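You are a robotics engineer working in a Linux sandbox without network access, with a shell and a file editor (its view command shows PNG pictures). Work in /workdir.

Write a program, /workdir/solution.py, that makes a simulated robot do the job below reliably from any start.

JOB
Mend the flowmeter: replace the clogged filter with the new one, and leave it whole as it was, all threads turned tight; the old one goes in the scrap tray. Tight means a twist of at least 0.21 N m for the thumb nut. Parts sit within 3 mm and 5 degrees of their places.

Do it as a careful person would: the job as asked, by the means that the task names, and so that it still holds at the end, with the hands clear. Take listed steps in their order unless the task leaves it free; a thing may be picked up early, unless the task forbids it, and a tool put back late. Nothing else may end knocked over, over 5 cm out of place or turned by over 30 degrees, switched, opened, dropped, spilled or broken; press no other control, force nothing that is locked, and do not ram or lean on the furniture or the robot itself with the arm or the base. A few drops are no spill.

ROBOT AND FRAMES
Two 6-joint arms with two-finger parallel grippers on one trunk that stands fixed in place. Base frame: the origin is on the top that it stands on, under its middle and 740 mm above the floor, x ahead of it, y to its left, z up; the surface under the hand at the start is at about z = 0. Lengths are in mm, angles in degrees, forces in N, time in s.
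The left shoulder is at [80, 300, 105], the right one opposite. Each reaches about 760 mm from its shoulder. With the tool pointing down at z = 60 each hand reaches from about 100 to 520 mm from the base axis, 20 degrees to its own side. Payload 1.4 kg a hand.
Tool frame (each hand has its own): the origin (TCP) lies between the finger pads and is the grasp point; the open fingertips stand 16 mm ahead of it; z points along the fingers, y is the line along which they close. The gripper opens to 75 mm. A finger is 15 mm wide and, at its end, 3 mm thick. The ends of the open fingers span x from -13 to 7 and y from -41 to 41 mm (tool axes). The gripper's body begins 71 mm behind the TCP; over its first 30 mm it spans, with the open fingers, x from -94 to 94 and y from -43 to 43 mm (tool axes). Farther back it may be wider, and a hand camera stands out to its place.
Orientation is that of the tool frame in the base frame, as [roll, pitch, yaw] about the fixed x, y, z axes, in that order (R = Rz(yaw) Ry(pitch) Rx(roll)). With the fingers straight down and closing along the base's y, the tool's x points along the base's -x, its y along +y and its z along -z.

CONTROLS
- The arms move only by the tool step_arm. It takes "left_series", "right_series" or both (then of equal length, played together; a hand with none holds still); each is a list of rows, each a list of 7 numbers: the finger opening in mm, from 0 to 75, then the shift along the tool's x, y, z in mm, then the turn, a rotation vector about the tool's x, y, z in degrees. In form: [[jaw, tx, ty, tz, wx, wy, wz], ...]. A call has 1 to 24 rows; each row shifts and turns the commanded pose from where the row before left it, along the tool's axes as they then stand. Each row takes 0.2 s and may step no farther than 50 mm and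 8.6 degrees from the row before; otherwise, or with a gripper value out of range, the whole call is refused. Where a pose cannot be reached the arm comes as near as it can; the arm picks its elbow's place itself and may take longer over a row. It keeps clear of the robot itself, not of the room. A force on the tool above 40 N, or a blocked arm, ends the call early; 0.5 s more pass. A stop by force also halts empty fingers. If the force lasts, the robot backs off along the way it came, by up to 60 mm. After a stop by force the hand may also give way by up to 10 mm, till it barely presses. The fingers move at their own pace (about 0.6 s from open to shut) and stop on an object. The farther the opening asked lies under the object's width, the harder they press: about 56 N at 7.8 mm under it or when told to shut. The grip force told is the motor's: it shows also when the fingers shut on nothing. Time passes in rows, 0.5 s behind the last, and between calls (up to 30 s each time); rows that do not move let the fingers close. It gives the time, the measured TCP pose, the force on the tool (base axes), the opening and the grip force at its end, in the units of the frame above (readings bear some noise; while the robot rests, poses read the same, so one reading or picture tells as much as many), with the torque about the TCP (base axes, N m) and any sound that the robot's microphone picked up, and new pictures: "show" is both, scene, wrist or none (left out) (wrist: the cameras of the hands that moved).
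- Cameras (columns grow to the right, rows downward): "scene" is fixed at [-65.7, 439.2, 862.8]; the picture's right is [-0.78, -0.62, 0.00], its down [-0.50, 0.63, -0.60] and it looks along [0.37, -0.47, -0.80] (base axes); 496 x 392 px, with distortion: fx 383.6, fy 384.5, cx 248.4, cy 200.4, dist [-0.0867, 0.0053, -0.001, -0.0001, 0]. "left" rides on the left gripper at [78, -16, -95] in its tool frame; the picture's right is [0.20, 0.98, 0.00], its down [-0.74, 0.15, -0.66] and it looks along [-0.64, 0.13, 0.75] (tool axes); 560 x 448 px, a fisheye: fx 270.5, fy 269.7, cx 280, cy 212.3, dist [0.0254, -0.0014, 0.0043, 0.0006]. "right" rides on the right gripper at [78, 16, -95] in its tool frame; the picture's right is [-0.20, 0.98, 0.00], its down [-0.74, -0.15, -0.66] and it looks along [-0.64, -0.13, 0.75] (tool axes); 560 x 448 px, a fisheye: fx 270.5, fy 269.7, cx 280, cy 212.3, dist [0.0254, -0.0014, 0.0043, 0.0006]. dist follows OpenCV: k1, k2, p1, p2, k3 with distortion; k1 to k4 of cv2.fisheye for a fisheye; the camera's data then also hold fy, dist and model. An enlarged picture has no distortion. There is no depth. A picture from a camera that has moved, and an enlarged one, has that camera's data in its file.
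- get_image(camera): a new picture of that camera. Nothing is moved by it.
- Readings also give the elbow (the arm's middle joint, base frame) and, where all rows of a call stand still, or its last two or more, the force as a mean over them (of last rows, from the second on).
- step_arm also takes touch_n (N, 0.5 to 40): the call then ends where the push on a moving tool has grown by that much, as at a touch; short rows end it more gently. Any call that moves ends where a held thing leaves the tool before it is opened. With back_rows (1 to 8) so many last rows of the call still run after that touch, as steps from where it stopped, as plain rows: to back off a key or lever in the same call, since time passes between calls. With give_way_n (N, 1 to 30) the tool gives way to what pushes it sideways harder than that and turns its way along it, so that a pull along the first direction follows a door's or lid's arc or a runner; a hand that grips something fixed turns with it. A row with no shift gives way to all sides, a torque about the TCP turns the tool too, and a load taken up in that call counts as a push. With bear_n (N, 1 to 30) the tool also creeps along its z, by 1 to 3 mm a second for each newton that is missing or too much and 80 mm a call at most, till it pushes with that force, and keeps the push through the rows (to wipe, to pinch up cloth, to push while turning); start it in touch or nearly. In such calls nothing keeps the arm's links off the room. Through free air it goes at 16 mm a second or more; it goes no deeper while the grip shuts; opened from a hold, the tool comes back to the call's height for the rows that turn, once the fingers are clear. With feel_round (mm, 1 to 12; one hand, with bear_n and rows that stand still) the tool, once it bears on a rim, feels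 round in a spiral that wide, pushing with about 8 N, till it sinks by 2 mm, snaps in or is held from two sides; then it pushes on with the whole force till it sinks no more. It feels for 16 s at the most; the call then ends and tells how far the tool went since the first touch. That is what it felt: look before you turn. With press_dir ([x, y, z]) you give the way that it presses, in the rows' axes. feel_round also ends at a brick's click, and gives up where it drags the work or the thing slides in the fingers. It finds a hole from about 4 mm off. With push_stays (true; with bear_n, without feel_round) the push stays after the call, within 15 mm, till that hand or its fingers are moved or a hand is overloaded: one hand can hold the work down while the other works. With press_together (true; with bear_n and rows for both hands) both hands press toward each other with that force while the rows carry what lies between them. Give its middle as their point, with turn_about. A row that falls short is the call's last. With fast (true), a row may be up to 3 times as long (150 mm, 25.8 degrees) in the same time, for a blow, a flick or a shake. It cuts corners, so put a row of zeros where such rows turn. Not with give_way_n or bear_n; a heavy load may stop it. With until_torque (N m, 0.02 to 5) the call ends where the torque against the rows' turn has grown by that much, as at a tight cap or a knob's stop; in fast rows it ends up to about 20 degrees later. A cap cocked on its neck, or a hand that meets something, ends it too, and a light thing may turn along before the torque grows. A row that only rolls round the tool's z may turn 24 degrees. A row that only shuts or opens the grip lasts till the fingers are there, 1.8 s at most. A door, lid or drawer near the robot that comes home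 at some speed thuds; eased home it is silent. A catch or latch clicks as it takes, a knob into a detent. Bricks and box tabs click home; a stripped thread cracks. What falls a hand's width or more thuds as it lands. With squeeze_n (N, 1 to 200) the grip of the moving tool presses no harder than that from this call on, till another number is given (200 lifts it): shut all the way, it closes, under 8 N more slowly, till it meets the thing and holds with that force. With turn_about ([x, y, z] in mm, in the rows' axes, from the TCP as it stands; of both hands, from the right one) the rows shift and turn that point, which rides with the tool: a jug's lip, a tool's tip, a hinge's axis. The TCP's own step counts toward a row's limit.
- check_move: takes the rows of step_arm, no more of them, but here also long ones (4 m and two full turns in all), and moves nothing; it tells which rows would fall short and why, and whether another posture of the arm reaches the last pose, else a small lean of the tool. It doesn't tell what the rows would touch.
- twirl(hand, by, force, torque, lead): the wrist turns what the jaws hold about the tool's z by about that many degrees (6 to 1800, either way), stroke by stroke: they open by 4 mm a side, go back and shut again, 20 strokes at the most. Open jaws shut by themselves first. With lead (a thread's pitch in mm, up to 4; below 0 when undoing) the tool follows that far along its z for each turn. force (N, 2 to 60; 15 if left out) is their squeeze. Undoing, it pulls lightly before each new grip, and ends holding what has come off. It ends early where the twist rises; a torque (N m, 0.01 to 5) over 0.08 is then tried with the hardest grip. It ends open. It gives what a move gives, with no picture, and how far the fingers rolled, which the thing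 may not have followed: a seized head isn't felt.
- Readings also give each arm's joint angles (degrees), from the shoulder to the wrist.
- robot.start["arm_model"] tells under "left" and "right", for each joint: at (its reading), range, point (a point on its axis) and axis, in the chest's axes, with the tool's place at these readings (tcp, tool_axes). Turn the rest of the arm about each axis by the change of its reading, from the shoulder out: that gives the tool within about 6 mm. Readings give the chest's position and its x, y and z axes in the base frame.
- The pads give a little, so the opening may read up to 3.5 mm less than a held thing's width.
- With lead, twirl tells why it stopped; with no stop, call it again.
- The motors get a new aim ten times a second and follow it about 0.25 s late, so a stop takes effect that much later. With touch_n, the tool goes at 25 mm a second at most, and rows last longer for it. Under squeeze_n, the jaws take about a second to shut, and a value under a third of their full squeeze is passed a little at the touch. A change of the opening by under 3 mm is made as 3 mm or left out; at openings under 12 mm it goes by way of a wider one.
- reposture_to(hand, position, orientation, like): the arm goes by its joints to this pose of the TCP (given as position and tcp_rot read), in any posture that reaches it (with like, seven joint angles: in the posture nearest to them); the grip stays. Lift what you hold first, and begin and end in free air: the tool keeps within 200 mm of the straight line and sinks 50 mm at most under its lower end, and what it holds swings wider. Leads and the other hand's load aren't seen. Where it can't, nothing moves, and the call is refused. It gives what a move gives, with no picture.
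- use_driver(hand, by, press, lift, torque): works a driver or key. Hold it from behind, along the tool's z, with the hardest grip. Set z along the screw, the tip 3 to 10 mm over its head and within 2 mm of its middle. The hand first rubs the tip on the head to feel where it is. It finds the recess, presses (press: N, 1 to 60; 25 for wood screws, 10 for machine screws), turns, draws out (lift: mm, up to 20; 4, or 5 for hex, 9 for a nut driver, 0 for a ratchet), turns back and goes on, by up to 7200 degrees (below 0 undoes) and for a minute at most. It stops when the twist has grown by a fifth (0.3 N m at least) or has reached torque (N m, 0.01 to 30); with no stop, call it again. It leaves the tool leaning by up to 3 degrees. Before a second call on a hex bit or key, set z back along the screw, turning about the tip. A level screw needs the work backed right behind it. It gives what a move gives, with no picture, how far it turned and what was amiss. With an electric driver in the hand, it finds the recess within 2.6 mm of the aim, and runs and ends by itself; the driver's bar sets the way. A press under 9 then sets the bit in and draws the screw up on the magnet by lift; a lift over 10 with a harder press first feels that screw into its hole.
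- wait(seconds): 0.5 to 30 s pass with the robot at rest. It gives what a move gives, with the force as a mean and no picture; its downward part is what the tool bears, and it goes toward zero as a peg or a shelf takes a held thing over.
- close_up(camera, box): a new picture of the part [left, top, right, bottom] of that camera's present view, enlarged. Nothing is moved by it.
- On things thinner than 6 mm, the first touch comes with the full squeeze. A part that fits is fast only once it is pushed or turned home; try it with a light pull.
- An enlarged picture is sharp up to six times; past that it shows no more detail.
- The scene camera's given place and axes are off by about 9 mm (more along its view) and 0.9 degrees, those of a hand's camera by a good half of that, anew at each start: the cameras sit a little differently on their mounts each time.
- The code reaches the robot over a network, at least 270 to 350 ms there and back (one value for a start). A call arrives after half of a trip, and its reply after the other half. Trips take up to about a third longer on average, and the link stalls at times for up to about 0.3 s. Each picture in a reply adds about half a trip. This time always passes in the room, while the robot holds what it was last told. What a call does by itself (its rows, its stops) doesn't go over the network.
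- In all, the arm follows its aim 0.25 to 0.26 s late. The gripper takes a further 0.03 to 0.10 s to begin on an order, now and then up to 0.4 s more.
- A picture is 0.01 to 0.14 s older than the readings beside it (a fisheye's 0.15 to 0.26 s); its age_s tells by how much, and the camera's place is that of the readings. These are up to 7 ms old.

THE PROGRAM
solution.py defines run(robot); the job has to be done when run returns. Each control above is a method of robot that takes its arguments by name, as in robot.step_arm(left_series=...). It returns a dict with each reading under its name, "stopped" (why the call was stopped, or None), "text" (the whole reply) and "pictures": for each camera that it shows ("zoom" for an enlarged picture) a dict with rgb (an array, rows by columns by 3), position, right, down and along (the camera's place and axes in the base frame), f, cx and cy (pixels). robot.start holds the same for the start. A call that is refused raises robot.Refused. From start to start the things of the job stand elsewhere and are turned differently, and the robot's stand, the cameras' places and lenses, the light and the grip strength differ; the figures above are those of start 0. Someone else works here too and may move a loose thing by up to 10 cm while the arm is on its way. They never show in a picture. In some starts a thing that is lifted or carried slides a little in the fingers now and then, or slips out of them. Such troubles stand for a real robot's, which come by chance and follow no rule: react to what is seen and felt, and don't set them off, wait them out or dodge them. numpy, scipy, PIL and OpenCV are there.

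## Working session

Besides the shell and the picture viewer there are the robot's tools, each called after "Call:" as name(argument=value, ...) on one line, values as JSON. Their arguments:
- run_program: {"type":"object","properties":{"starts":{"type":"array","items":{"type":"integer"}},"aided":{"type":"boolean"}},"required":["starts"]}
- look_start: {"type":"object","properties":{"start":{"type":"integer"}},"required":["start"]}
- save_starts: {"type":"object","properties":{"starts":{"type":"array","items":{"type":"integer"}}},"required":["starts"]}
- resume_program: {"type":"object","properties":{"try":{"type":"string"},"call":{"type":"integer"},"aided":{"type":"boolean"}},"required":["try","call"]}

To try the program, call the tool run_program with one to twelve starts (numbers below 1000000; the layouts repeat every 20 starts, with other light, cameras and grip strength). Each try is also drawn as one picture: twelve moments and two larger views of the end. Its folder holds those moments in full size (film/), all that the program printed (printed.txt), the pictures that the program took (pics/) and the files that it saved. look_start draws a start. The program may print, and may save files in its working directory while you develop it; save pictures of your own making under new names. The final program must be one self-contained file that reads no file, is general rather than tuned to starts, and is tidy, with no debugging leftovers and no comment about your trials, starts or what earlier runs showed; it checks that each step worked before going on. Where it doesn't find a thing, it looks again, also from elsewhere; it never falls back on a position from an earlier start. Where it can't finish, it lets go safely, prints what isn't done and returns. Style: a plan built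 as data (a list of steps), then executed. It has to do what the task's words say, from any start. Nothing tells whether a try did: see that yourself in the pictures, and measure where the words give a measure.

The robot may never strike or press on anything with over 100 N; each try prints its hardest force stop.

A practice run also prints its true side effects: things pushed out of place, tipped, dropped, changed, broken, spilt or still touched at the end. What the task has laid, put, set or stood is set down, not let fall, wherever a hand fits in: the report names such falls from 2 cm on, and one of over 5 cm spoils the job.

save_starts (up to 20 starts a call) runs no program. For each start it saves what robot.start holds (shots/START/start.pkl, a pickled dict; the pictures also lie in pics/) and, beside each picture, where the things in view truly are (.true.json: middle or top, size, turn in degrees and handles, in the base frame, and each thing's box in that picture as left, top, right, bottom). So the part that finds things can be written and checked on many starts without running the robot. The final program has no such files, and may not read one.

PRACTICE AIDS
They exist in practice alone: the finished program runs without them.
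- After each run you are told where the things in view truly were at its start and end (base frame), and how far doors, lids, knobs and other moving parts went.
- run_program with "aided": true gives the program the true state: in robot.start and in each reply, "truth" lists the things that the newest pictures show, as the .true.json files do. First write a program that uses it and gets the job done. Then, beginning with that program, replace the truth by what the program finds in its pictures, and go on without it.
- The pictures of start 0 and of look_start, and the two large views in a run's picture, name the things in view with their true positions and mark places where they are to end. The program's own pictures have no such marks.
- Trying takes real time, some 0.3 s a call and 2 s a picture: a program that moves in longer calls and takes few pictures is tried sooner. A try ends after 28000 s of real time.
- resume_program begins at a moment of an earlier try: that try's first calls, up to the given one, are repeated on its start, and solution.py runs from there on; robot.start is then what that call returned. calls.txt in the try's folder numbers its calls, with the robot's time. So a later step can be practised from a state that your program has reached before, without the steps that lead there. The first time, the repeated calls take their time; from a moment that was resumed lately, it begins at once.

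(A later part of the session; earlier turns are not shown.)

View /workdir/runs/050_start334/film.png

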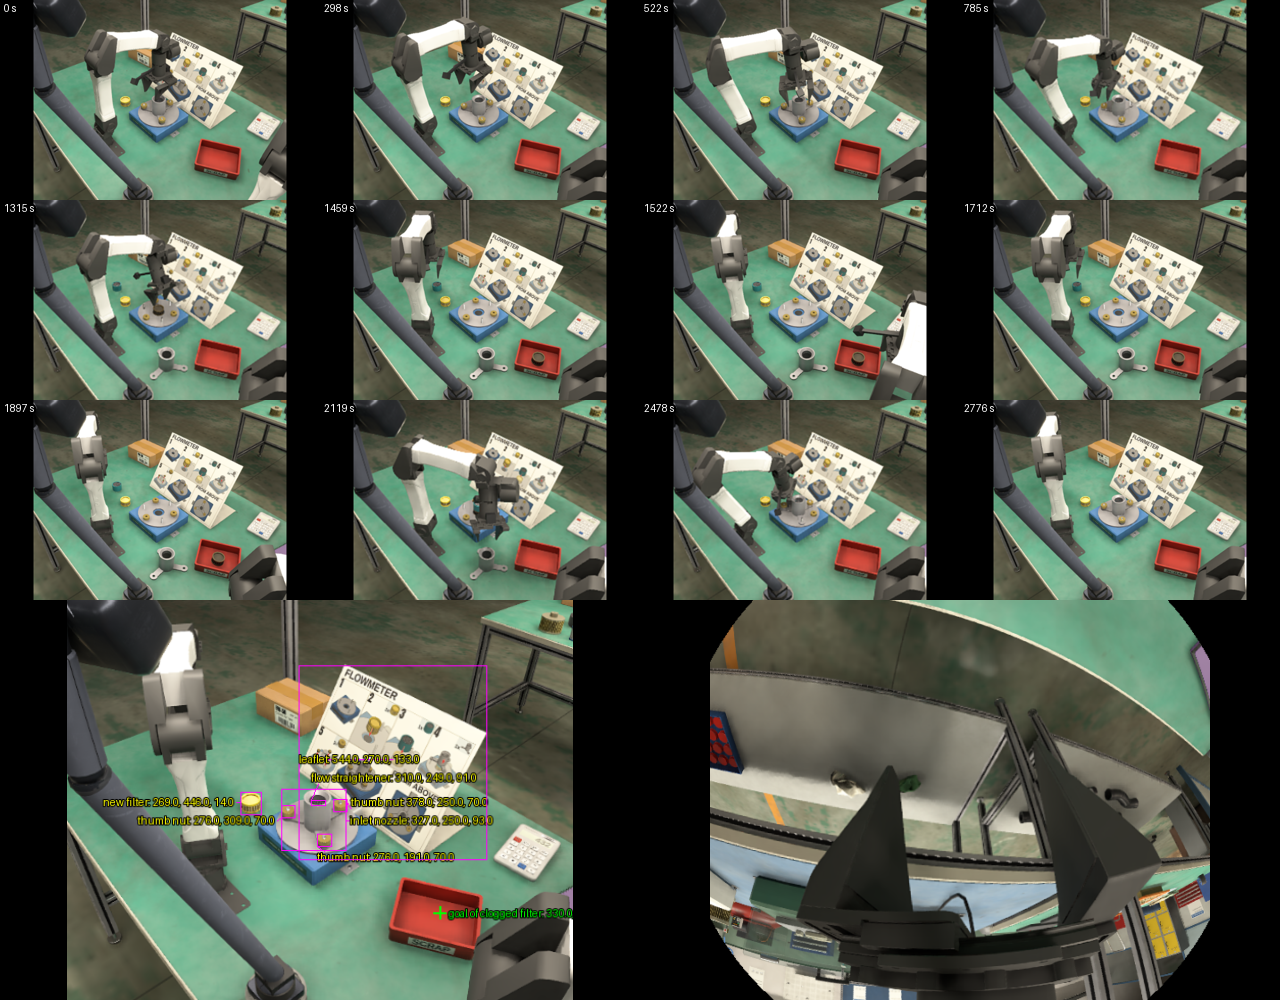

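```bash
cd /workdir && sed -n 420,860p solution.py
```

```text
    pose: np.ndarray
    information: np.ndarray = None
    share: float = 0.0  # of the outline that lies on edges of the picture
    count: int = 0

    @property
    def merit(self):
        return self.share * self.count


def fit(picture, solids, guess, others, known, search):
    """Fits a body's pose in the camera, starting from a guess that is up to `search` pixels off."""
    def refined(pose, reaches):
        for reach in reaches:
            outline = Outline(picture, solids, pose, others)
            if len(outline.points) < 12:
                return Fit(guess)
            (errors, seen), slopes = outline.errors(reach), outline.slopes()
            so_far, step = untwist(inverse(guess) @ pose), np.zeros(6)
            for width in reach / np.array([2, 3, 4, 4]):
                weights = seen / (1 + ((errors - slopes @ step) / width) ** 2) ** 2 / (1.2 if reach > 3 else 0.8) ** 2
                information = slopes.T @ (slopes * weights[:, None])
                step = np.linalg.solve(information + known, slopes.T @ (weights * errors) - known @ so_far)
            pose = pose @ twist(step)
        good = seen & (abs(errors - slopes @ step) < np.sqrt(max(picture.focal[0] / 270, 1)))
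        return Fit(pose, information, good.mean(), good.sum())

    starts, first = [guess], Outline(picture, solids, guess, others)
    if len(first.points) >= 12 and search > 6:
        starts.append(first.best_shift(search))
    reaches = [reach for reach in (12, 8) if reach < 0.6 * search] + [5, 4, 3, 2.5]
    return max((refined(start, reaches) for start in starts), key=lambda found: found.merit)


def best_fit(picture, solids, guesses, *arguments):
    return max((fit(picture, solids, guess, *arguments) for guess in guesses), key=lambda found: found.merit)


def fit_rolled(picture, solids, guess, others, known, search):
    """Fits a body that lies on its side and may point any way."""
    for yaws in (range(0, 360, 30), (0, -12, 12, -24, 24, 180)):
        found = best_fit(picture, solids, (guess @ frame(axes=rz(yaw)) for yaw in yaws), others, known, search)
        x, y, _, _, _, yaw = untwist(inverse(guess) @ found.pose)
        guess, search = guess @ twist([x, y, 0, 0, 0, yaw]), search / 2
    return found


def fit_fallen(picture, solids, guess, others, period):
    """Fits a body that may have come to lean on something: first its round middle, then the rest."""
    top = max(solid.corners[:, 2].max() for solid in solids)
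    leans = [np.eye(3)] + [turn([*polar(0.3, angle), 0]) for angle in range(0, 360, 60)]
    guesses = (guess @ frame([0, 0, top + rise], axes) @ frame([0, 0, -top])
               for rise in np.arange(-0.2 * top, 0.4 * top, 20) for axes in leans)
    middle = best_fit(picture, solids[:2], guesses, others, spread(15, [10, 10, 1]), 60).pose
    guesses = (middle @ frame(axes=rz(yaw)) for yaw in np.arange(-period / 2, period / 2 + 1, 6))
    return best_fit(picture, solids, guesses, others, spread(4, [4, 4, 6]), 6)


# ---------------------------------------------------------------- searching the table

CELL = 5
GRID = np.mgrid[-650:651:CELL, -650:651:CELL].transpose(1, 2, 0).astype(float)
TABLE = np.pad(GRID, ((0, 0), (0, 0), (0, 1)))


def from_above(solids, places=GRID):
    """The height and the paint of what is uppermost at each place."""
    eye, shape = 1e5, places.shape[:-1]
    rays = unit(np.c_[places.reshape(-1, 2), np.full(places.size // 2, -eye)])
    depth, paint = cast([(solids, frame([0, 0, -eye]))], rays)
    return np.maximum(eye + depth * rays[:, 2], 0).reshape(shape), (paint % SHADED).reshape(shape)


def likely_poses(picture, view, forms, ground=(), odds=1):
    """The poses, best first, at which one of some (solids, yaw) forms shows its colours amid the ground's."""
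    @cache
    def hues(height):
        return picture.hues(apply(view, np.dstack([GRID, floor + height])))

    def count(mask, seen):
        return cv2.filter2D(np.float32(seen), -1, np.float32(mask), borderType=cv2.BORDER_CONSTANT)

    floor, backdrop = from_above(ground)
    reach = int(max(length(solid.corners[:, :2]).max() for solids, _ in forms for solid in solids) / CELL) + 5
    middle, scores = slice(len(GRID) // 2 - reach, len(GRID) // 2 + reach + 1), []
    for solids, yaw in forms:
        height, paint = from_above([solid.moved(frame(axes=rz(yaw))) for solid in solids], GRID[middle, middle])
        height = np.round(height / 12) * 12
        around = cv2.dilate(np.uint8(paint != GREEN), np.ones((7, 7))) & (paint == GREEN)
        bare = (hues(0) == HUES[backdrop]) | (hues(height.max()) == HUES[backdrop])
        score = (count(around, bare) / around.sum()) ** 2
        for own in set(paint.ravel()) - {GREEN, UNKNOWN}:
            mask = paint == own
            score *= sum(count(mask & (height == z), hues(z) == HUES[own]) for z in set(height[mask])) / mask.sum()
        scores.append(score * (score > 0.05))
    best, poses = np.max(scores, 0), []
    best = odds * best * (best == maximum_filter(best, reach))
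    least = best.max() / 3
    while best.max() > least and len(poses) < 3:
        cell = np.unravel_index(best.argmax(), best.shape)
        poses.append(frame([*GRID[cell], floor[cell]], rz(forms[np.argmax([score[cell] for score in scores])][1])))
        best[length(GRID - GRID[cell]) < reach * CELL] = 0
    return poses


class Camera:
    """A camera that stands still."""

    def __init__(self, robot, name):
        self.robot, self.name = robot, name
        self.lens = Picture(robot.start["pictures"][name])
        self.mount = inverse(self.lens.pose)

    @property
    def view(self):
        """The world in the camera's frame."""
        return self.mount

    def riders(self, *but):
        """The bodies that move with the camera."""
        return []

    def picture(self, around=None, radius=0):
        """The whole view, or a close-up of a ball round a point of the world."""
        if around is None:
            return Picture(self.robot.get_image(camera=self.name)["pictures"][self.name])
        point = apply(self.view, around)
        half = np.clip(radius * self.lens.focal[0] / length(point), 30, 170)
        middle = np.clip(self.lens.project(point), half, self.lens.size - half)
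        return self.close_up([*(middle - half), *(middle + half)])

    def close_up(self, corners):
        return Picture(self.robot.close_up(camera=self.name, box=[int(v) for v in corners])["pictures"]["zoom"])


# ---------------------------------------------------------------- shapes of things

def box(xs, ys, zs):
    return [(x, y, z) for x in xs for y in ys for z in zs]


# Cross-sections of a finger from tip to root, with y counted from the face of its pad.
FINGER = np.array([[(7, 0, 16), (7, 2.72, 16), (-5.6, 2.45, 16), (-5.6, 0, 16)],
                   [(7.1, 0, -11.2), (7.1, 7.5, -11.2), (-28.8, 4.5, -11.2), (-28.8, 0.75, -11.2)],
                   [(7.3, 3, -54), (7.3, 25.1, -54), (-65.2, 15, -54), (-65.2, 1.9, -54)]])


def hand_solids(gap):
    fingers = [Block((FINGER[k:k + 2].reshape(-1, 3) + [0, gap / 2 + 0.16, 0]) * [1, side, 1], BLACK)
               for side in (-1, 1) for k in (0, 1)]
    return fingers + [Block(box((-94, 10), (-75, 75), (-52, -95)), UNKNOWN, edges=False)]


def hand_points(gap):
    """Points on the fingers, the gripper's body and its camera, for checking clearance."""
    sections = np.vstack([np.linspace(FINGER[0], FINGER[1], 7), np.linspace(FINGER[1], FINGER[2], 8)[1:]])
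    blade = np.linspace(sections, np.roll(sections, 1, 1), 4, endpoint=False).reshape(-1, 3)
    finger = np.vstack([blade, box((-94, -84, -74), (0, 11, 22), [-52])]) + [0, gap / 2, 0]
    body = box(np.linspace(-94, 10, 8), np.linspace(-43, 43, 7), [-71]) + box([-94], (-15, 0, 15), [-52])
    camera = box(np.linspace(10, 70, 4), (-20, 0, 20), [-90]) + box((62, 78, 94), (-32, -11, 11, 32), (-80, -110))
    return np.vstack([finger, finger * [1, -1, 1], body, camera])


STUD_ANGLES = (0, 120, 240)
STUDS = [polar(68, angle) for angle in STUD_ANGLES]
DISC_TOP, LUG_TOP, STUD_TOP = 56, 62, 84.5
PITCH, THREAD_TOP = 1.25, 70
BODY = [Block([(sx * x, sy * y, z) for sx in (-1, 1) for sy in (-1, 1)
               for x, y, z in ((90.6, 90.6, 0), (95, 90.6, 4.4), (90.6, 95, 4.4),
                               (95, 90.6, 45.6), (90.6, 95, 45.6), (90.6, 90.6, 50))], BLUE),
        Round(89.85, 50, DISC_TOP, METAL, shaded=True),
        Block(box((-18, 18), (-122, 122), (0, 5)), UNKNOWN, edges=False),
        Block(box((90, 130), (-18, 18), (6, 44)), UNKNOWN, edges=False),
        Block(box((-95.5, -90), (-80, 80), (11, 36)), UNKNOWN, edges=False)]
BODY += [Round(4, DISC_TOP, STUD_TOP, UNKNOWN, stud, edges=False) for stud in STUDS]
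NUT = [Round(14, 5, 15.8, BRASS), Round(9, 0, 5, BRASS)]
NOZZLE = [Round(29, 0, 74, METAL, shaded=True), Round(25, 70, 74.02, METAL + SHADED)]
NOZZLE += [Round(14, 0, 6, METAL, stud, shaded=True) for stud in STUDS]
NOZZLE += [Block(box((25, 60), (-11.2, 11.2), (0, 6)), METAL, shaded=True).moved(frame(axes=rz(angle)))
           for angle in STUD_ANGLES]
STRAIGHTENER = [Round(24, 4, 34, TEAL, shaded=True), Round(20.3, 30, 34.02, METAL)]
NEW_FILTER = [Round(24, 0.6, 27.2, YELLOW, shaded=True)]
OLD_FILTER = [Round(24, 22, 27.2, DIRT, shaded=True), Round(23.5, 0.6, 22, BLACK)]
TRAY_FLOOR = 4
TRAY_WALL = ((0, 5, 40), (5, 0, 40), (9, 0, 40), (7, 7, 0), (10, 7, 0))  # one end, from the corner of the rim
TRAY = [Block(box((-74, 74), (-59, 59), (0, TRAY_FLOOR)), RED)]
TRAY += [Block([(out - dx, end * (along - dy), z) for end in (-1, 1) for dx, dy, z in TRAY_WALL], RED)
         .moved(frame(axes=rz(angle)))
         for out, along, angle in ((81, 66, 0), (66, 81, 90), (81, 66, 180), (66, 81, 270))]
POSTS = [Round(42, 0, 150, UNKNOWN, foot[:2], edges=False) for foot in FOOT.values()]
POSTS += [Round(55, 0, 700, UNKNOWN, edges=False)]


UPRIGHT, LYING, INVERTED = 0, 90, 180  # a lying part has its foot toward x


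def tumbled(shape, posture):
    """The solids of a round part in a posture."""
    if posture == UPRIGHT:
        return shape
    height, radius = max(solid.top for solid in shape), shape[0].radius
    if posture == INVERTED:
        return [replace(solid, bottom=height - solid.top, top=height - solid.bottom) for solid in shape]
    return [Block([(height / 2 - z, *(polar(solid.radius, angle) + [0, radius])) for angle in range(0, 360, 15)
                   for z in (solid.bottom, solid.top)], solid.paint) for solid in shape]


@dataclass(eq=False)
class Part:
    """A thing on the table. Its frame lies under its middle; its first solid is the one to grip."""
    name: str
    shape: list  # its solids when it stands upright
    pose: np.ndarray = None
    fixed: bool = False  # it sits fast in its place in the meter
    period: float = 0  # of its symmetry, if it is not round
    seat: tuple = None  # where it comes to rest when it is let down into the meter
    bay: np.ndarray = None  # the pose in which it waits while the meter is open
    entry: float = 0  # the height over its seat from which it is guided
    keep_yaw: bool = False
    waist: float = 0  # the height of the fingertips that grip it standing
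    squeeze: float = 20
    face: tuple = None  # two radii, and the posture in which its top is plain between them
    unsure: bool = False  # it may have tumbled, or lean on something
    fallen: bool = False  # it has not been set down where it is
    odds: np.ndarray = None  # of each place on the table, while it is being searched for

    def __post_init__(self):
        self.assume(UPRIGHT)

    def assume(self, posture):
        self.posture, self.solids = posture, tumbled(self.shape, posture)
        self.points = np.vstack([solid.corners for solid in self.solids])
        self.height, self.radius = self.points[:, 2].max(), length(self.points[:, :2]).max()

    @property
    def width(self):
        return 2 * self.shape[0].radius

    @property
    def gap(self):
        return min(self.width + 12, 75)

    @property
    def grip_height(self):
        return self.width / 2 - 4 if self.posture == LYING else self.waist

    @property
    def over_seat(self):
        return length(self.pose[:2, 3] - self.seat[:2]) < 6

    @property
    def leans(self):
        return lean(self.pose) > 4

    @property
    def postures(self):
        """The postures in which it may be found."""
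        return (UPRIGHT, INVERTED, LYING) if self.unsure and not self.period else (self.posture,)

    def placed(self):
        return [solid.moved(self.pose) for solid in self.solids]

    def judge_face(self, picture, pose):
        """Tells from its upper face which way up the standing part is, given its pose in the camera."""
        (*radii, plain), top = self.face, self.solids[0].top
        spokes = [[(*polar(radius, angle), top) for radius in np.arange(*radii, 0.5)] for angle in range(0, 360, 10)]
        self.assume(plain if picture.pattern(apply(pose, spokes)) < 0.125 else INVERTED - plain)
        self.pose = self.pose @ frame([0, 0, top - self.solids[0].top])

    def is_at(self, place, within=2.5):
        return max(length(self.pose[:2, 3] - place[:2]), abs(self.pose[2, 3] - place[2])) < within and not self.leans


def clearance(points, solids):
    """The least distance of points (of each set of them, if there are several) from solids and the table."""
    return np.min([points[..., 2]] + [solid.distance(points) for solid in solids], 0).min(-1)


# ---------------------------------------------------------------- one arm

EASINGS = sorted(((angle, yaw) for angle in range(-40, 62, 2) for yaw in (0, -4, 4, -10, 10, -20, 20, -40, 40)),
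                 key=lambda easing: abs(easing[0]) + 2 * abs(easing[1]))
SLIPPED = "left the tool"  # how the robot words a stop for a slip


class Hand(Camera):
    """Moves one arm in the world frame and keeps learning how far its readings are off.

    The errors are the zero of each joint (6), a twist of the tool (6), a twist of the foot (6)
    and the sag of three links. A Kalman filter updates them from each look at the meter.
    """

    def __init__(self, robot, side):
        super().__init__(robot, side)
        self.side, self.reply = side, robot.start
        self.anchor = frame(FOOT[side])
        self.errors = np.zeros(21)
        self.errors[[6, 8]] = -1.5
        self.doubt = np.diag(np.r_[np.radians([1, 1, 1.2, 3, 3, 2]), 1.2, 1, 1.5, np.radians([0.3, 0.3, 0.6]),
                                   18, 18, 8, np.radians([0.8, 0.8, 2.5, 0.3, 0.3, 0.3])] ** 2)
        self.mount = self.mount @ self.reading  # the tool in the camera's frame
        self.command = self.angles
        self.lag = np.zeros(6)  # of the joints behind their command
        self.jaw = 75
        self.held, self.hold, self.origin = None, None, None  # a part, its pose in the tool, and where it was taken
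        self.calibrated, self.settled = False, True
        self.snags = []  # poses in which it was stopped

    def sense(self, name):
        return self.reply[f"{self.side}_{name}"]

    @property
    def reading(self):
        return frame(self.sense("position"), Rotation.from_euler("xyz", self.sense("tcp_rot"), True).as_matrix())

    @property
    def angles(self):
        return backward(frame(-FOOT[self.side]) @ self.reading)

    @property
    def pose(self):
        return self.model(self.angles)

    @property
    def aim(self):
        """The pose that the tool would come to if nothing held it back."""
        return self.model(self.command - self.lag)

    @property
    def foot(self):
        return self.anchor @ twist(self.errors[12:18])

    @staticmethod
    def offsets(angles, errors):
        sag = errors[18:] * np.sin(np.radians(np.cumsum(angles[1:4])))
        return np.degrees(errors[:6] + np.r_[0, sag, 0, 0])

    def model(self, angles, errors=None):
        errors = self.errors if errors is None else errors
        return self.anchor @ twist(errors[12:18]) @ forward(angles + self.offsets(angles, errors)) @ twist(errors[6:12])

    def solve(self, pose):
        """The joint readings at which the tool truly has a pose."""
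        angles = backward(inverse(self.foot) @ pose @ inverse(twist(self.errors[6:12])))
        return None if angles is None else angles - self.offsets(angles - np.degrees(self.errors[:6]), self.errors)

    def margin(self, pose):
        """How far a pose is from the joints' limits and from bringing the camera onto the arm."""
        angles = self.solve(pose)
        if angles is None:
            return -99
        camera = rz(-angles[0]) @ apply(forward(angles), HAND_CAMERA)
        upper_arm = ry(-angles[1]) @ (camera - [SHOULDER, 0, 0])
        gaps = np.array([length(camera - [0, 0, min(camera[2], -30)]) - 110,
                         length(upper_arm - [0, 0, np.clip(upper_arm[2], 0, UPPER_ARM)]) - 68])
        true = angles + self.offsets(angles, self.errors)
        lowest, highest = np.minimum(angles, true + 2), np.maximum(angles, true - 2)
        return min(*(lowest - JOINT_LOW), *(JOINT_HIGH - highest), *(gaps / 3))

    def heading_to(self, point):
        return bearing(np.asarray(point)[:2] - self.foot[:2, 3])

    def eased(self, pose, leeway=60):
        """The pose, leaned and turned about the fingertips and at worst shifted, just so that the arm reaches it."""
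        tips = apply(pose, FINGERTIPS)
        outward, axis = (np.r_[polar(1, self.heading_to(tips) - angle), 0] for angle in (0, 90))
        toward_ease = outward * np.sign(320 - length(tips[:2] - self.foot[:2, 3]))
        for shift, (angle, yaw) in product(range(0, leeway + 1, 10), EASINGS):
            leaned = frame(tips + shift * toward_ease, turn(axis * np.radians(angle)) @ rz(yaw)) @ frame(-tips) @ pose
            if self.margin(leaned) > 2:
                return leaned
        raise Failed(f"a pose is out of the {self.side} arm's reach")

    def way(self, start, end):
        """Poses from one to another: the wrist turns evenly, the fingertips go straight but keep off the foot."""
        foot, ends = self.foot, [self.solve(pose) for pose in (start, end)]
        tips = [apply(inverse(foot) @ pose, FINGERTIPS) for pose in (start, end)]
        first, last = (np.array([length(tip[:2]), bearing(tip), tip[2]]) for tip in tips)
        half, poses = np.radians(last[1] - first[1]) / 2, []
        for s in np.linspace(0, 1, int(abs(ends[1] - ends[0]).max() / 2.5) + 2):
            radius, heading, height = first + s * (last - first)
            radius = max(radius * np.cos(half) / max(np.cos((2 * s - 1) * half), 1e-3), min(radius, 240))
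            even = inverse(foot) @ self.model(ends[0] + s * (ends[1] - ends[0]))
            tip = apply(even, FINGERTIPS)
            pose = frame([*polar(radius, heading), height], rz(heading - bearing(tip))) @ frame(-tip) @ even
            poses.append(self.eased(foot @ pose))
        return poses

    # -- motion

    def series(self, steps):
        """The robot's rows for (jaw, joint readings) steps."""
        way = [forward(joints) for joints in (self.command, *(angles + self.lag for _, angles in steps))]
        moves = [untwist(inverse(a) @ b) for a, b in zip(way, way[1:])]
        rows = [np.r_[jaw, move[:3], np.degrees(move[3:])].round(4).tolist() for (jaw, _), move in zip(steps, moves)]
        return {f"{self.side}_series": rows}

    def allows(self, poses):
        """Asks the robot whether its own body leaves room along some poses. The way to the first is not judged."""
        way = [self.solve(poses[int(k)]) for k in np.linspace(0, len(poses) - 1, 10)]
        if any(angles is None for angles in way):
            return False
        steps = [(self.jaw, angles) for angles in (*np.linspace(self.command - self.lag, way[0], 16)[1:-1], *way)]
        last_short = re.search(r"fall short: row (\d+, )*(\d+)", self.robot.check_move(**self.series(steps))["text"])
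        return not last_short or int(last_short[2]) <= len(steps) - len(way)

    def shuns(self, poses):
        """Whether it has been stopped before in a pose like one of these."""
        offsets = (untwist(inverse(snag) @ pose) for snag in self.snags for pose in poses)
        return any(length(offset[:3]) < 80 and np.degrees(length(offset[3:])) < 20 for offset in offsets)

    def play(self, steps, learn=0.0, **options):
        """Runs (jaw, joint readings) steps. Returns why they were stopped, if they were."""
        for first in range(0, len(steps), 24):
            self.reply = self.robot.step_arm(**self.series(steps[first:first + 24]), **options)
            self.jaw, angles = steps[first:first + 24][-1]
            self.command, self.settled = angles + self.lag, False
            if self.reply["stopped"] or "out of reach" in self.reply["text"]:
                self.command, self.lag = self.angles, np.zeros(6)
                return self.reply["stopped"] or "out of reach"
        self.lag = np.clip(self.lag + learn * (self.command - self.angles - self.lag), -4, 4)
        return None

    def rows(self, poses, jaw, step=30, swing=7.5, start=None):
        """Steps through some poses, none longer than `step` mm and `swing` degrees."""
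        steps, last = [], self.command - self.lag if start is None else start
        for pose in poses:
            angles = self.solve(pose)
            if angles is None:
                raise Failed(f"a pose is out of the {self.side} arm's reach")
            way = [forward(between) for between in np.linspace(last, angles, 7)]
            pieces = np.array([untwist(inverse(a) @ b) for a, b in zip(way, way[1:])])
            shift, angle = length(pieces[:, :3]).max(), np.degrees(length(pieces[:, 3:]).max())
            count = int(6 * max(shift / step, angle / swing)) + 1
            steps += [(jaw, between) for between in np.linspace(last, angles, count + 1)[1:]]
            last = angles
        return steps

    def run(self, steps, learn=0.0, **options):
        stopped = self.play(steps, learn, **options)
        if self.held and (SLIPPED in str(stopped) or self.sense("finger_gap") < self.held.width - 6):
```

```bash
cd /workdir && sed -n 860,1300p solution.py
```

```text
        if self.held and (SLIPPED in str(stopped) or self.sense("finger_gap") < self.held.width - 6):
            raise Lost(f"the {self.held.name} slipped from the fingers")
        if stopped:
            self.snags.append(self.pose)
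            raise Failed(f"the {self.side} arm was stopped: {stopped}")

    def move(self, poses, step=30, learn=0.5):
        self.run(self.rows(poses, self.jaw, step), learn)

    def slide(self, pose, step=10, learn=0.0):
        self.move(line(self.aim, pose, step), step + 1, learn)

    def rise(self, height):
        self.move([self.eased(pose) for pose in line(self.aim, raised(self.aim, height), 15)], learn=0.7)

    def strays(self, pose, sideways, upward):
        offset = self.pose[:3, 3] - pose[:3, 3]
        return length(offset[:2]) > sideways or abs(offset[2]) > upward

    def home_in(self, pose, *tolerances):
        for _ in range(3):
            if self.strays(pose, *tolerances):
                self.slide(pose, learn=0.6)
            if self.strays(pose, 18, 18):
                return

    def ease_down(self, pose, up=np.array([0, 0, 1])):
        """Comes down onto a pose in short steps, learning on the way how friction holds the joints back."""
        self.home_in(self.eased(frame(up * ((self.aim - pose)[:3, 3] @ up)) @ pose), 3.5, 7)
        for height in (7, 3.5, 0):
            self.slide(frame(up * height) @ pose, learn=0.7)
            if self.strays(frame(up * height) @ pose, 12, 12):
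                break
        else:
            self.home_in(pose, 0.8, 1.5)
        if self.strays(pose, 3, 5):
            self.snags.append(self.pose)
            raise Failed(f"the {self.side} hand is held back")

    def grip(self, jaw, squeeze=200):
        self.run([(jaw, self.command - self.lag)], squeeze_n=squeeze)

    def synchronise(self):
        """Gives the arm an absolute command, so that later rows start from a known one."""
        command = self.command - self.lag
        pose = frame(FOOT[self.side]) @ forward(command)
        self.reply = self.robot.reposture_to(
            hand=self.side, position=pose[:3, 3].tolist(), like=self.sense("joint angles"),
            orientation=Rotation.from_matrix(pose[:3, :3]).as_euler("xyz", True).tolist())
        self.command, self.lag, self.settled = command, np.clip(command - self.angles, -4, 4), False

    # -- its camera

    @property
    def view(self):
        return self.mount @ inverse(self.pose)

    def picture(self, around=None, radius=0):
        if not self.settled:
            self.reply, self.settled = self.robot.wait(seconds=0.6), True
        return super().picture(around, radius)

    def riders(self, *but):
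        load = [(self.held.solids, self.mount @ self.hold)] if self.held and self.held not in but else []
        return [(hand_solids(self.sense("finger_gap")), self.mount)] + load

    def calibrate_mount(self):
        """Finds the camera's true place on the gripper from the outline of the open fingers."""
        picture = self.close_up([130, 110, 430, 370])
        fingers = hand_solids(self.sense("finger_gap"))
        rough = fit(picture, fingers, self.mount, [], spread(6, 3), 45)
        found = Fit(frame(rough.pose[:3, 3], self.mount[:3, :3]))
        for search in (12, 4):
            found = fit(picture, fingers, found.pose, [], spread(6, 0.3), search)
        if found.share > 0.6:
            self.mount = found.pose
        return found.share > 0.6

    def slopes(self, errors):
        """How the world, as the camera sees it, twists with each error."""
        angles = self.angles
        back = inverse(self.model(angles, errors))
        return np.stack([untwist(self.model(angles, errors + d) @ back) / -1e-5 for d in np.eye(21) * 1e-5], 1)

    def correct(self, found):
        """Takes in a fit of the meter."""
        noise = np.linalg.inv(found.information / 4 + spread(100, 30)) + np.linalg.inv(spread(0.15, 0.05))
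        trust = np.linalg.inv(noise)
        self.doubt[6:12, 6:12] += np.linalg.inv(spread(0.2, 0.04))
        known, errors = np.linalg.inv(self.doubt), self.errors.copy()
        for _ in range(3):
            slopes = self.slopes(errors)
            off = untwist(self.model(self.angles, errors) @ inverse(self.mount) @ found.pose)
            self.doubt = np.linalg.inv(slopes.T @ trust @ slopes + known)
            errors += self.doubt @ (slopes.T @ trust @ off - known @ (errors - self.errors))
        self.errors = errors


# ---------------------------------------------------------------- the workplace

SWINGS = np.arange(-120, 121, 5)  # headings of the tool, from the line between the arm's foot and the work
TILTS = range(-35, 51, 5)
TIPPING_TILTS, TIPPING_SWING = (45, -36), 80  # as near to a quarter turn as the table lets the gripper come
HEADROOM = 15  # kept to all things on the way
CRUISE = 90  # kept to the table on long ways, since loose things may have been moved


class Workplace:
    """Knows where things are, looks for them, and moves the hands among them."""

    def __init__(self, robot):
        self.scene = Camera(robot, "scene")
        self.hands = [Hand(robot, side) for side in FOOT]
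        self.hand = self.hands[0]  # the one at work
        self.posts = Part("robot", POSTS, frame())
        self.body = Part("flowmeter", BODY, frame(), fixed=True)
        self.nuts = [Part(f"thumb nut {k + 1}", NUT, frame([*stud, LUG_TOP]), fixed=True,
                          seat=(*stud, THREAD_TOP), entry=STUD_TOP - THREAD_TOP, waist=6.5, face=(6.5, 11.5, UPRIGHT))
                     for k, stud in enumerate(STUDS)]
        self.nozzle = Part("inlet nozzle", NOZZLE, frame([0, 0, DISC_TOP]), fixed=True, period=120,
                           seat=(0, 0, DISC_TOP), entry=52, keep_yaw=True, waist=45, squeeze=45)
        self.straightener = Part("flow straightener", STRAIGHTENER, frame([0, 0, 74]),
                                 seat=(0, 0, 74), entry=4, keep_yaw=True, waist=12, face=(3, 13, INVERTED))
        self.old_filter = Part("clogged filter", OLD_FILTER, frame([0, 0, 50]), seat=(0, 0, 50), entry=6, waist=10.5)
        self.new_filter = Part("new filter", NEW_FILTER, seat=(0, 0, 50), entry=6, waist=10.5, face=(16, 22, INVERTED))
        self.tray = Part("scrap tray", TRAY, period=180)
        self.parts = [self.posts, self.body, *self.nuts, self.nozzle, self.straightener,
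                      self.old_filter, self.new_filter, self.tray]

    def standing(self, *but):
        return [part for part in self.parts if part.pose is not None and part not in (*but, self.hand.held)]

    def solids(self, *but):
        return [solid for part in self.standing(*but) for solid in part.placed()]

    def bodies(self, camera, *but):
        """What a camera has before it, as (solids, pose in the camera) pairs."""
        return camera.riders(*but) + [(self.solids(*but), camera.view)]

    # -- moving about

    def room(self, hand, tips, tilt, gap, solids, lifts=(0,), slope=np.eye(3)):
        """For each swing, the room to spare (in mm and degrees) with the fingertips at a point and above it."""
        headings = hand.heading_to(tips) + SWINGS
        room = np.array([min(hand.margin(raised(reach_pose(tips, heading, tilt, slope), lift)) for lift in lifts)
                         for heading in headings], float)
        room = np.minimum(room, length(tips[:2] - hand.foot[:2, 3]) - 165 + 0.2 * tips[2] - 2 * min(tilt + 10, 0))
        points = apply(reach_pose([0, 0, 0], 0, tilt), hand_points(gap))
        near = [solid for solid in solids if solid.distance(np.asarray(tips)) < 170]
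        if (room > 0).any():
            turned = np.array([points @ (slope @ rz(heading)).T for heading in headings[room > 0]])
            room[room > 0] = np.minimum(room[room > 0], clearance(turned + tips, near))
        return room

    def overreach(self, tips, headings, tilt):
        """For each heading, how far the gripper gets out beyond the meter, where other things may stand."""
        points = apply(reach_pose([0, 0, 0], 0, tilt), hand_points(60))
        outward = self.posts.pose[:3, 0] - [0, 0, 0.4]
        return np.array([max(((points @ rz(heading).T + tips) @ outward).max() - 130, 0) for heading in headings])

    def travel(self, goal):
        """Goes to a pose, no higher than it takes to clear everything on the way."""
        hand, solids = self.hand, self.solids()
        points = hand_points(hand.jaw)
        if hand.held:
            points = np.vstack([points, apply(hand.hold, hand.held.points)])
        ends = [hand.aim, goal]
        heights = [apply(pose, points)[:, 2].min() for pose in ends]
        lowest = max(min(heights), CRUISE * (length(goal[:2, 3] - hand.aim[:2, 3]) > 70))
        for height in np.arange(lowest, max(lowest + 1, 260), 8):
            way = hand.way(*(hand.eased(raised(pose, max(height - z, 0))) for pose, z in zip(ends, heights)))
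            if all(clearance(apply(pose, points), solids) >= HEADROOM for pose in way) and self.allowed(way):
                break
        if height > heights[0]:
            hand.rise(height - heights[0])
        hand.move(way[::-4][::-1] + [hand.eased(pose) for pose in line(way[-1], goal, 25)[:-1]] + [goal])

    def hover(self, inward, swing=0):
        """Holds the hand high near its foot, with the arm and the tool turned so far toward the other arm."""
        hand = self.hand
        arm, tool = bearing(hand.foot[:, 0]) + np.array([inward, inward + swing]) * (-1 if hand.side == "left" else 1)
        self.travel(hand.eased(reach_pose(hand.foot[:3, 3] + [*polar(230, arm), 70], tool, 0)))

    def rest(self):
        self.hover(-60)

    def move_robot(self, motion, hands):
        """Corrects where the robot is thought to stand."""
        self.posts.pose = motion @ self.posts.pose
        for hand in hands:
            hand.anchor = motion @ hand.anchor

    def nearer_hand(self):
        return min(self.hands, key=lambda hand: length(hand.foot[:2, 3]) - 40 * (hand.side == "left"))

    def usable_hands(self):
        return [self.hand] + [hand for hand in self.hands if hand is not self.hand and not self.hand.held]

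    def switch(self, hand):
        if hand is not self.hand:
            self.rest()
            self.hand = hand

    def use(self, hand):
        """Makes this the working hand, and calibrates it the first time."""
        self.switch(hand)
        if hand.calibrated:
            return
        hand.grip(75)
        for inward in (-60, -30, 0):
            self.hover(inward)
            if hand.calibrate_mount():
                break
        else:
            raise Failed(f"the {hand.side} camera does not see its fingers")
        seen = 0
        for swing, back, height in ((0, 70, 175), (60, 60, 165), (-60, 60, 165), (0, 30, 150)):
            heading = hand.heading_to([0, 0]) + swing
            self.travel(hand.eased(reach_pose([*polar(-back, heading), height], heading, 0)))
            if self.look_at_meter():
                seen += 1
            elif not seen and (meter := self.spot_meter(hand)) is not None:
                hand.anchor = frame([*-(inverse(hand.view) @ meter)[:2, 3], 0]) @ hand.anchor
        if seen < 3:
            raise Failed(f"the {hand.side} camera does not see the meter")
        hand.calibrated = True

    def allowed(self, poses, slack=0):
        """Whether the robot leaves the working hand room along some poses, even if it strays by `slack` mm."""
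        toward = min((post.at - pose[:2, 3] for post in self.posts.placed() for pose in poses), key=length)
        stray = frame([*slack * unit(toward), -slack / 3])
        return length(toward) > 260 or self.hand.allows([stray @ pose for pose in poses])

    def approachable(self, pose):
        """Whether the working hand may come down to a pose from above."""
        try:
            return self.allowed([self.hand.eased(raised(pose, height), 0) for height in np.linspace(54, 0, 10)], 9)
        except Failed:
            return False

    def best(self, options, enough):
        """Chooses a hand, and the choice of most worth among its (worth, poses, choice) options.

        The other hand is asked only if the working one offers less than `enough`.
        """
        @cache
        def ranked(hand, calibrated):
            return sorted(options(hand), key=lambda option: (hand.shuns(option[1]), -option[0]))

        def offer(hand):
            return max((option[0] for option in ranked(hand, hand.calibrated)), default=-np.inf)

        hands = self.usable_hands()
        for hand in hands if offer(self.hand) >= enough else sorted(hands, key=offer, reverse=True):
            if offer(hand) > -np.inf:
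                self.use(hand)
                for _, poses, choice in ranked(hand, True)[:150]:
                    if all(map(self.approachable, poses)):
                        return choice
        raise OutOfReach("neither hand can get there")

    # -- measuring

    def look_at_meter(self):
        """Corrects the hand's idea of where it is. Tells whether the meter was seen well."""
        hand, picture = self.hand, self.hand.picture()
        fixed = [part for part in self.parts if part.fixed]
        solids, others = [solid for part in fixed for solid in part.placed()], self.bodies(hand, *fixed)
        slopes = hand.slopes(hand.errors)
        for slack in (1, 4):
            doubt = slopes @ hand.doubt @ slopes.T + np.linalg.inv(spread(slack, 0.3 * slack))
            search = 2.5 * np.sqrt(np.trace(doubt[:3, :3]) / 3) * picture.focal[0] / length(hand.view[:3, 3])
            found = fit(picture, solids, hand.view, others, np.linalg.inv(2 * doubt), np.clip(search, 6, 50))
            if search > 12:
                found = fit(picture, solids, found.pose, others, np.linalg.inv(2 * doubt), 8)
            if found.share > 0.62:
                hand.correct(found)
                return True
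        return False

    def sight(self, part, camera, guess, doubt=3, yaws=(0,), share=0.58):
        """Measures a part at rest that may be within about `doubt` mm of a guess, and turned by one of some yaws."""
        middle = apply(guess, [0, 0, part.height / 2])
        picture = camera.picture(middle, part.radius + part.height / 2 + 3 * doubt)
        search = min(2.5 * doubt * picture.focal[0] / length(apply(camera.view, middle)), 60)
        others, known = self.bodies(camera, part), spread([doubt, doubt, 3], [1, 1, 10 if part.unsure else doubt])
        guess, fits = camera.view @ (level(guess) if part.unsure else guess), []
        for posture in part.postures:
            solids, guesses = tumbled(part.shape, posture), (guess @ frame(axes=rz(yaw)) for yaw in yaws)
            if part.unsure and posture == LYING:
                fits.append((1, posture, fit_rolled(picture, solids, guess, others, known, 1.5 * search)))
                continue
            fits.append((1, posture, best_fit(picture, solids, guesses, others, known, search)))
            if part.unsure:
                fits.append((0.8, posture, fit_fallen(picture, solids, guess, others, part.period)))
        odds, posture, found = max(fits, key=lambda entry: entry[0] * entry[2].share * entry[2].merit)
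        pose = inverse(camera.view) @ found.pose
        if found.share < share - 0.06 * (part.unsure and part.period > 0) or found.count <= 30 or lean(pose) > 50:
            return False
        if any(other.shape is part.shape and other.is_at(pose[:3, 3], part.radius) for other in self.standing(part)):
            return False
        part.pose = pose if odds < 1 and lean(pose) > 4 else level(pose)
        part.assume(posture)
        if part.unsure and part.face and posture != LYING:
            part.judge_face(picture, found.pose)
        return True

    def check_hold(self):
        """Measures how the held part sits in the fingers."""
        hand, part = self.hand, self.hand.held
        middle = apply(hand.pose @ hand.hold, [0, 0, part.height / 2])
        picture = hand.picture(middle, part.radius + part.height / 2 + 10)
        axes = np.kron(np.eye(2), hand.hold[:3, :3])
        known, found = axes.T @ spread([3, 0.7, 3], [1, 4, 1]) @ axes, Fit(None)
        for slid in (0, 6, -6, *range(12, int(part.height - part.grip_height) + 6, 6)):
            if found.share < 0.75:
                guess = hand.mount @ hand.hold @ frame([0, 0, -slid])
                found = max(found, fit(picture, part.solids, guess, self.bodies(hand, part), known, 30),
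                            key=lambda found: found.merit)
        if found.share > 0.5:
            hand.hold = inverse(hand.mount) @ found.pose
        return found.share > 0.5

    def visible(self, part, hand, pose):
        """How many points of a part's outline a hand's camera would see from a pose."""
        view = hand.mount @ inverse(pose)
        return len(Outline(hand.lens, part.solids, view @ part.pose, [(self.solids(part), view)]).points)

    def inspect(self, part):
        """Looks at a part from close by, and from other sides if it is not where it should be."""
        tried, above = [], max(30, 0.8 * part.radius)

        def views(hand):
            tips, solids = part.pose[:3, 3] + [0, 0, part.height + above], self.solids()
            for tilt in range(-35, 56, 15):
                for swing in SWINGS[::4][self.room(hand, tips, tilt, hand.jaw, solids)[::4] > 3]:
                    heading = hand.heading_to(tips) + swing
                    pose = reach_pose(tips, heading, tilt)
                    if all(abs(swing - other) > 45 for other in tried):
                        effort = abs(hand.solve(pose) - hand.angles).max() / 200 + abs(tilt - 15) / 100
                        effort += self.overreach(tips, [heading], tilt)[0] / 30
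                        yield np.log(self.visible(part, hand, pose) + 1) - effort, [pose], (pose, swing)

        for _ in range(3):
            try:
                pose, swing = self.best(views, 1)
            except OutOfReach:
                above += 40
                continue
            self.travel(pose)
            if length(pose[:2, 3]) < 120:
                self.look_at_meter()
            if self.sight(part, self.hand, part.pose):
                part.unsure, part.odds = part.leans, None
                return True
            tried = [] if self.spot(part, self.hand) else tried + [swing]
        return False

    # -- searching

    def viewpoints(self):
        """The cameras to search with, each brought to a new place in turn."""
        self.rest()
        yield self.scene
        for hand in self.usable_hands():
            for inward, swing in ((45, 0), (0, 80), (0, 0), (-45, 0), (30, -80)):
                self.switch(hand)
                self.hover(inward, swing)
                yield hand
                yield self.scene

    def spot(self, part, camera):
        """Searches a camera's whole view for a part. Each place that is tried becomes less likely."""
        if part.odds is None:
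            away = np.zeros(GRID.shape[:2]) if part.pose is None else length(GRID - part.pose[:2, 3])
            part.odds = 1 / (1 + (away / 300) ** 3)
        yaw = 0 if part.pose is None else bearing(part.pose[:, 0])
        yaws = np.arange(-part.period / 2, part.period / 2 + 1, 15)
        forms = [(tumbled(part.shape, posture), yaw + turned) for posture in part.postures
                 for turned in ((0, 45, 90, 135) if posture == LYING else yaws)]
        ground = [other for other in (self.body, self.nozzle, self.tray) if other in self.standing(part)]
        picture, sights = camera.picture(), unit(apply(camera.view, TABLE + [0, 0, part.height / 2]))
        odds = part.odds * np.isinf(cast(camera.riders(), sights.reshape(-1, 3))[0]).reshape(part.odds.shape)
        for other in self.standing(part, *ground):
            odds[length(GRID - other.pose[:2, 3]) < (other.width / 2 if other.seat else 0)] = 0
        if part.pose is None or part is self.tray:
            odds[BODY[0].distance(TABLE) < part.radius / 2] = 0
        floor = [solid for other in ground for solid in other.placed()]
        for guess in likely_poses(picture, camera.view, forms, floor, odds):
            part.odds[length(GRID - guess[:2, 3]) < 35] /= 3
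            if self.sight(part, camera, frame(guess[:3, 3], rz(yaw)), 10, yaws, 0.58 if part.period else 0.66):
                part.pose[2, 3] = part.pose[2, 3] if part.leans else guess[2, 3]
                return True
        return False

    def locate(self, part):
        """Measures a part from close by, after a search if it is not where it was."""
        searches = (self.spot(part, camera) and self.inspect(part) for camera in self.viewpoints())
        if not self.inspect(part) and not any(searches):
            part.unsure = part.seat is not None
            raise Failed(f"the {part.name} is not to be seen")

    def spot_meter(self, camera):
        """Searches a camera's whole view for the meter. Returns its pose in the camera's frame, if it is there."""
        solids = [solid for part in self.parts if part.fixed for solid in part.placed()]
        for guess in likely_poses(camera.picture(), camera.view, [(solids, yaw) for yaw in range(0, 90, 15)]):
            picture, known = camera.picture(apply(guess, [0, 0, 50]), 170), spread([15, 15, 8], [1, 1, 8])
            search = min(20 * picture.focal[0] / length(apply(camera.view, guess[:3, 3])), 40)
            guesses = (camera.view @ guess @ frame(axes=rz(quarter)) for quarter in range(0, 360, 90))
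            found = best_fit(picture, solids, guesses, camera.riders(), known, search)
            if found.share > 0.62:
                return found.pose
        return None

    def bare_place(self, part, cost, need, lane=0):
        """The place of least cost that is seen to be bare for `need` mm round it and round a lane through it."""
        def along(distances):
            cells = [(GRID + share * lane - GRID[0, 0]) / CELL for share in np.linspace(-1.3, 0.9, 6)]
            return np.min([map_coordinates(distances, cell.transpose(2, 0, 1), order=0) for cell in cells], 0)

        cost = np.where(along(np.min([solid.distance(TABLE) for solid in self.solids(part)], 0)) > need, cost, np.inf)
        bare = length(GRID - part.pose[:2, 3]) < part.radius + part.height
        for looks, camera in enumerate(self.viewpoints()):
            bare |= camera.picture().hues(apply(camera.view, TABLE)) == GREEN
            free = along(distance_transform_edt(binary_closing(bare, np.ones((3, 3)))) * CELL) > need - 10
            if cost.min(where=free, initial=np.inf) < cost.min() + 40 * (looks + 1):
                return np.unravel_index(np.where(free, cost, np.inf).argmin(), cost.shape)
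        raise OutOfReach(f"there is no free place for the {part.name}")

    def free_spot(self, part, *hands):
        """A place for a part, within easy reach of some hands and on the robot's side of the meter if it can be."""
        cost = length(GRID)
        for hand in hands or [self.nearer_hand()]:
            back = inverse(hand.foot)
            away = apply(back, TABLE)[..., :2]
            cost += abs(length(away) - 320) / 2 + 3 * np.maximum(away[..., 0] - back[0, 3], 0)
            cost[(length(away) < 220) | (length(away) > (520 if hands else 470)) | (away[..., 0] < 80)] = np.inf
        return frame(TABLE[self.bare_place(part, cost, max(part.radius + 25, 80))])

    def tipping_site(self, part):
        """A place near a part where a hand has room to swing along the x axis."""
```

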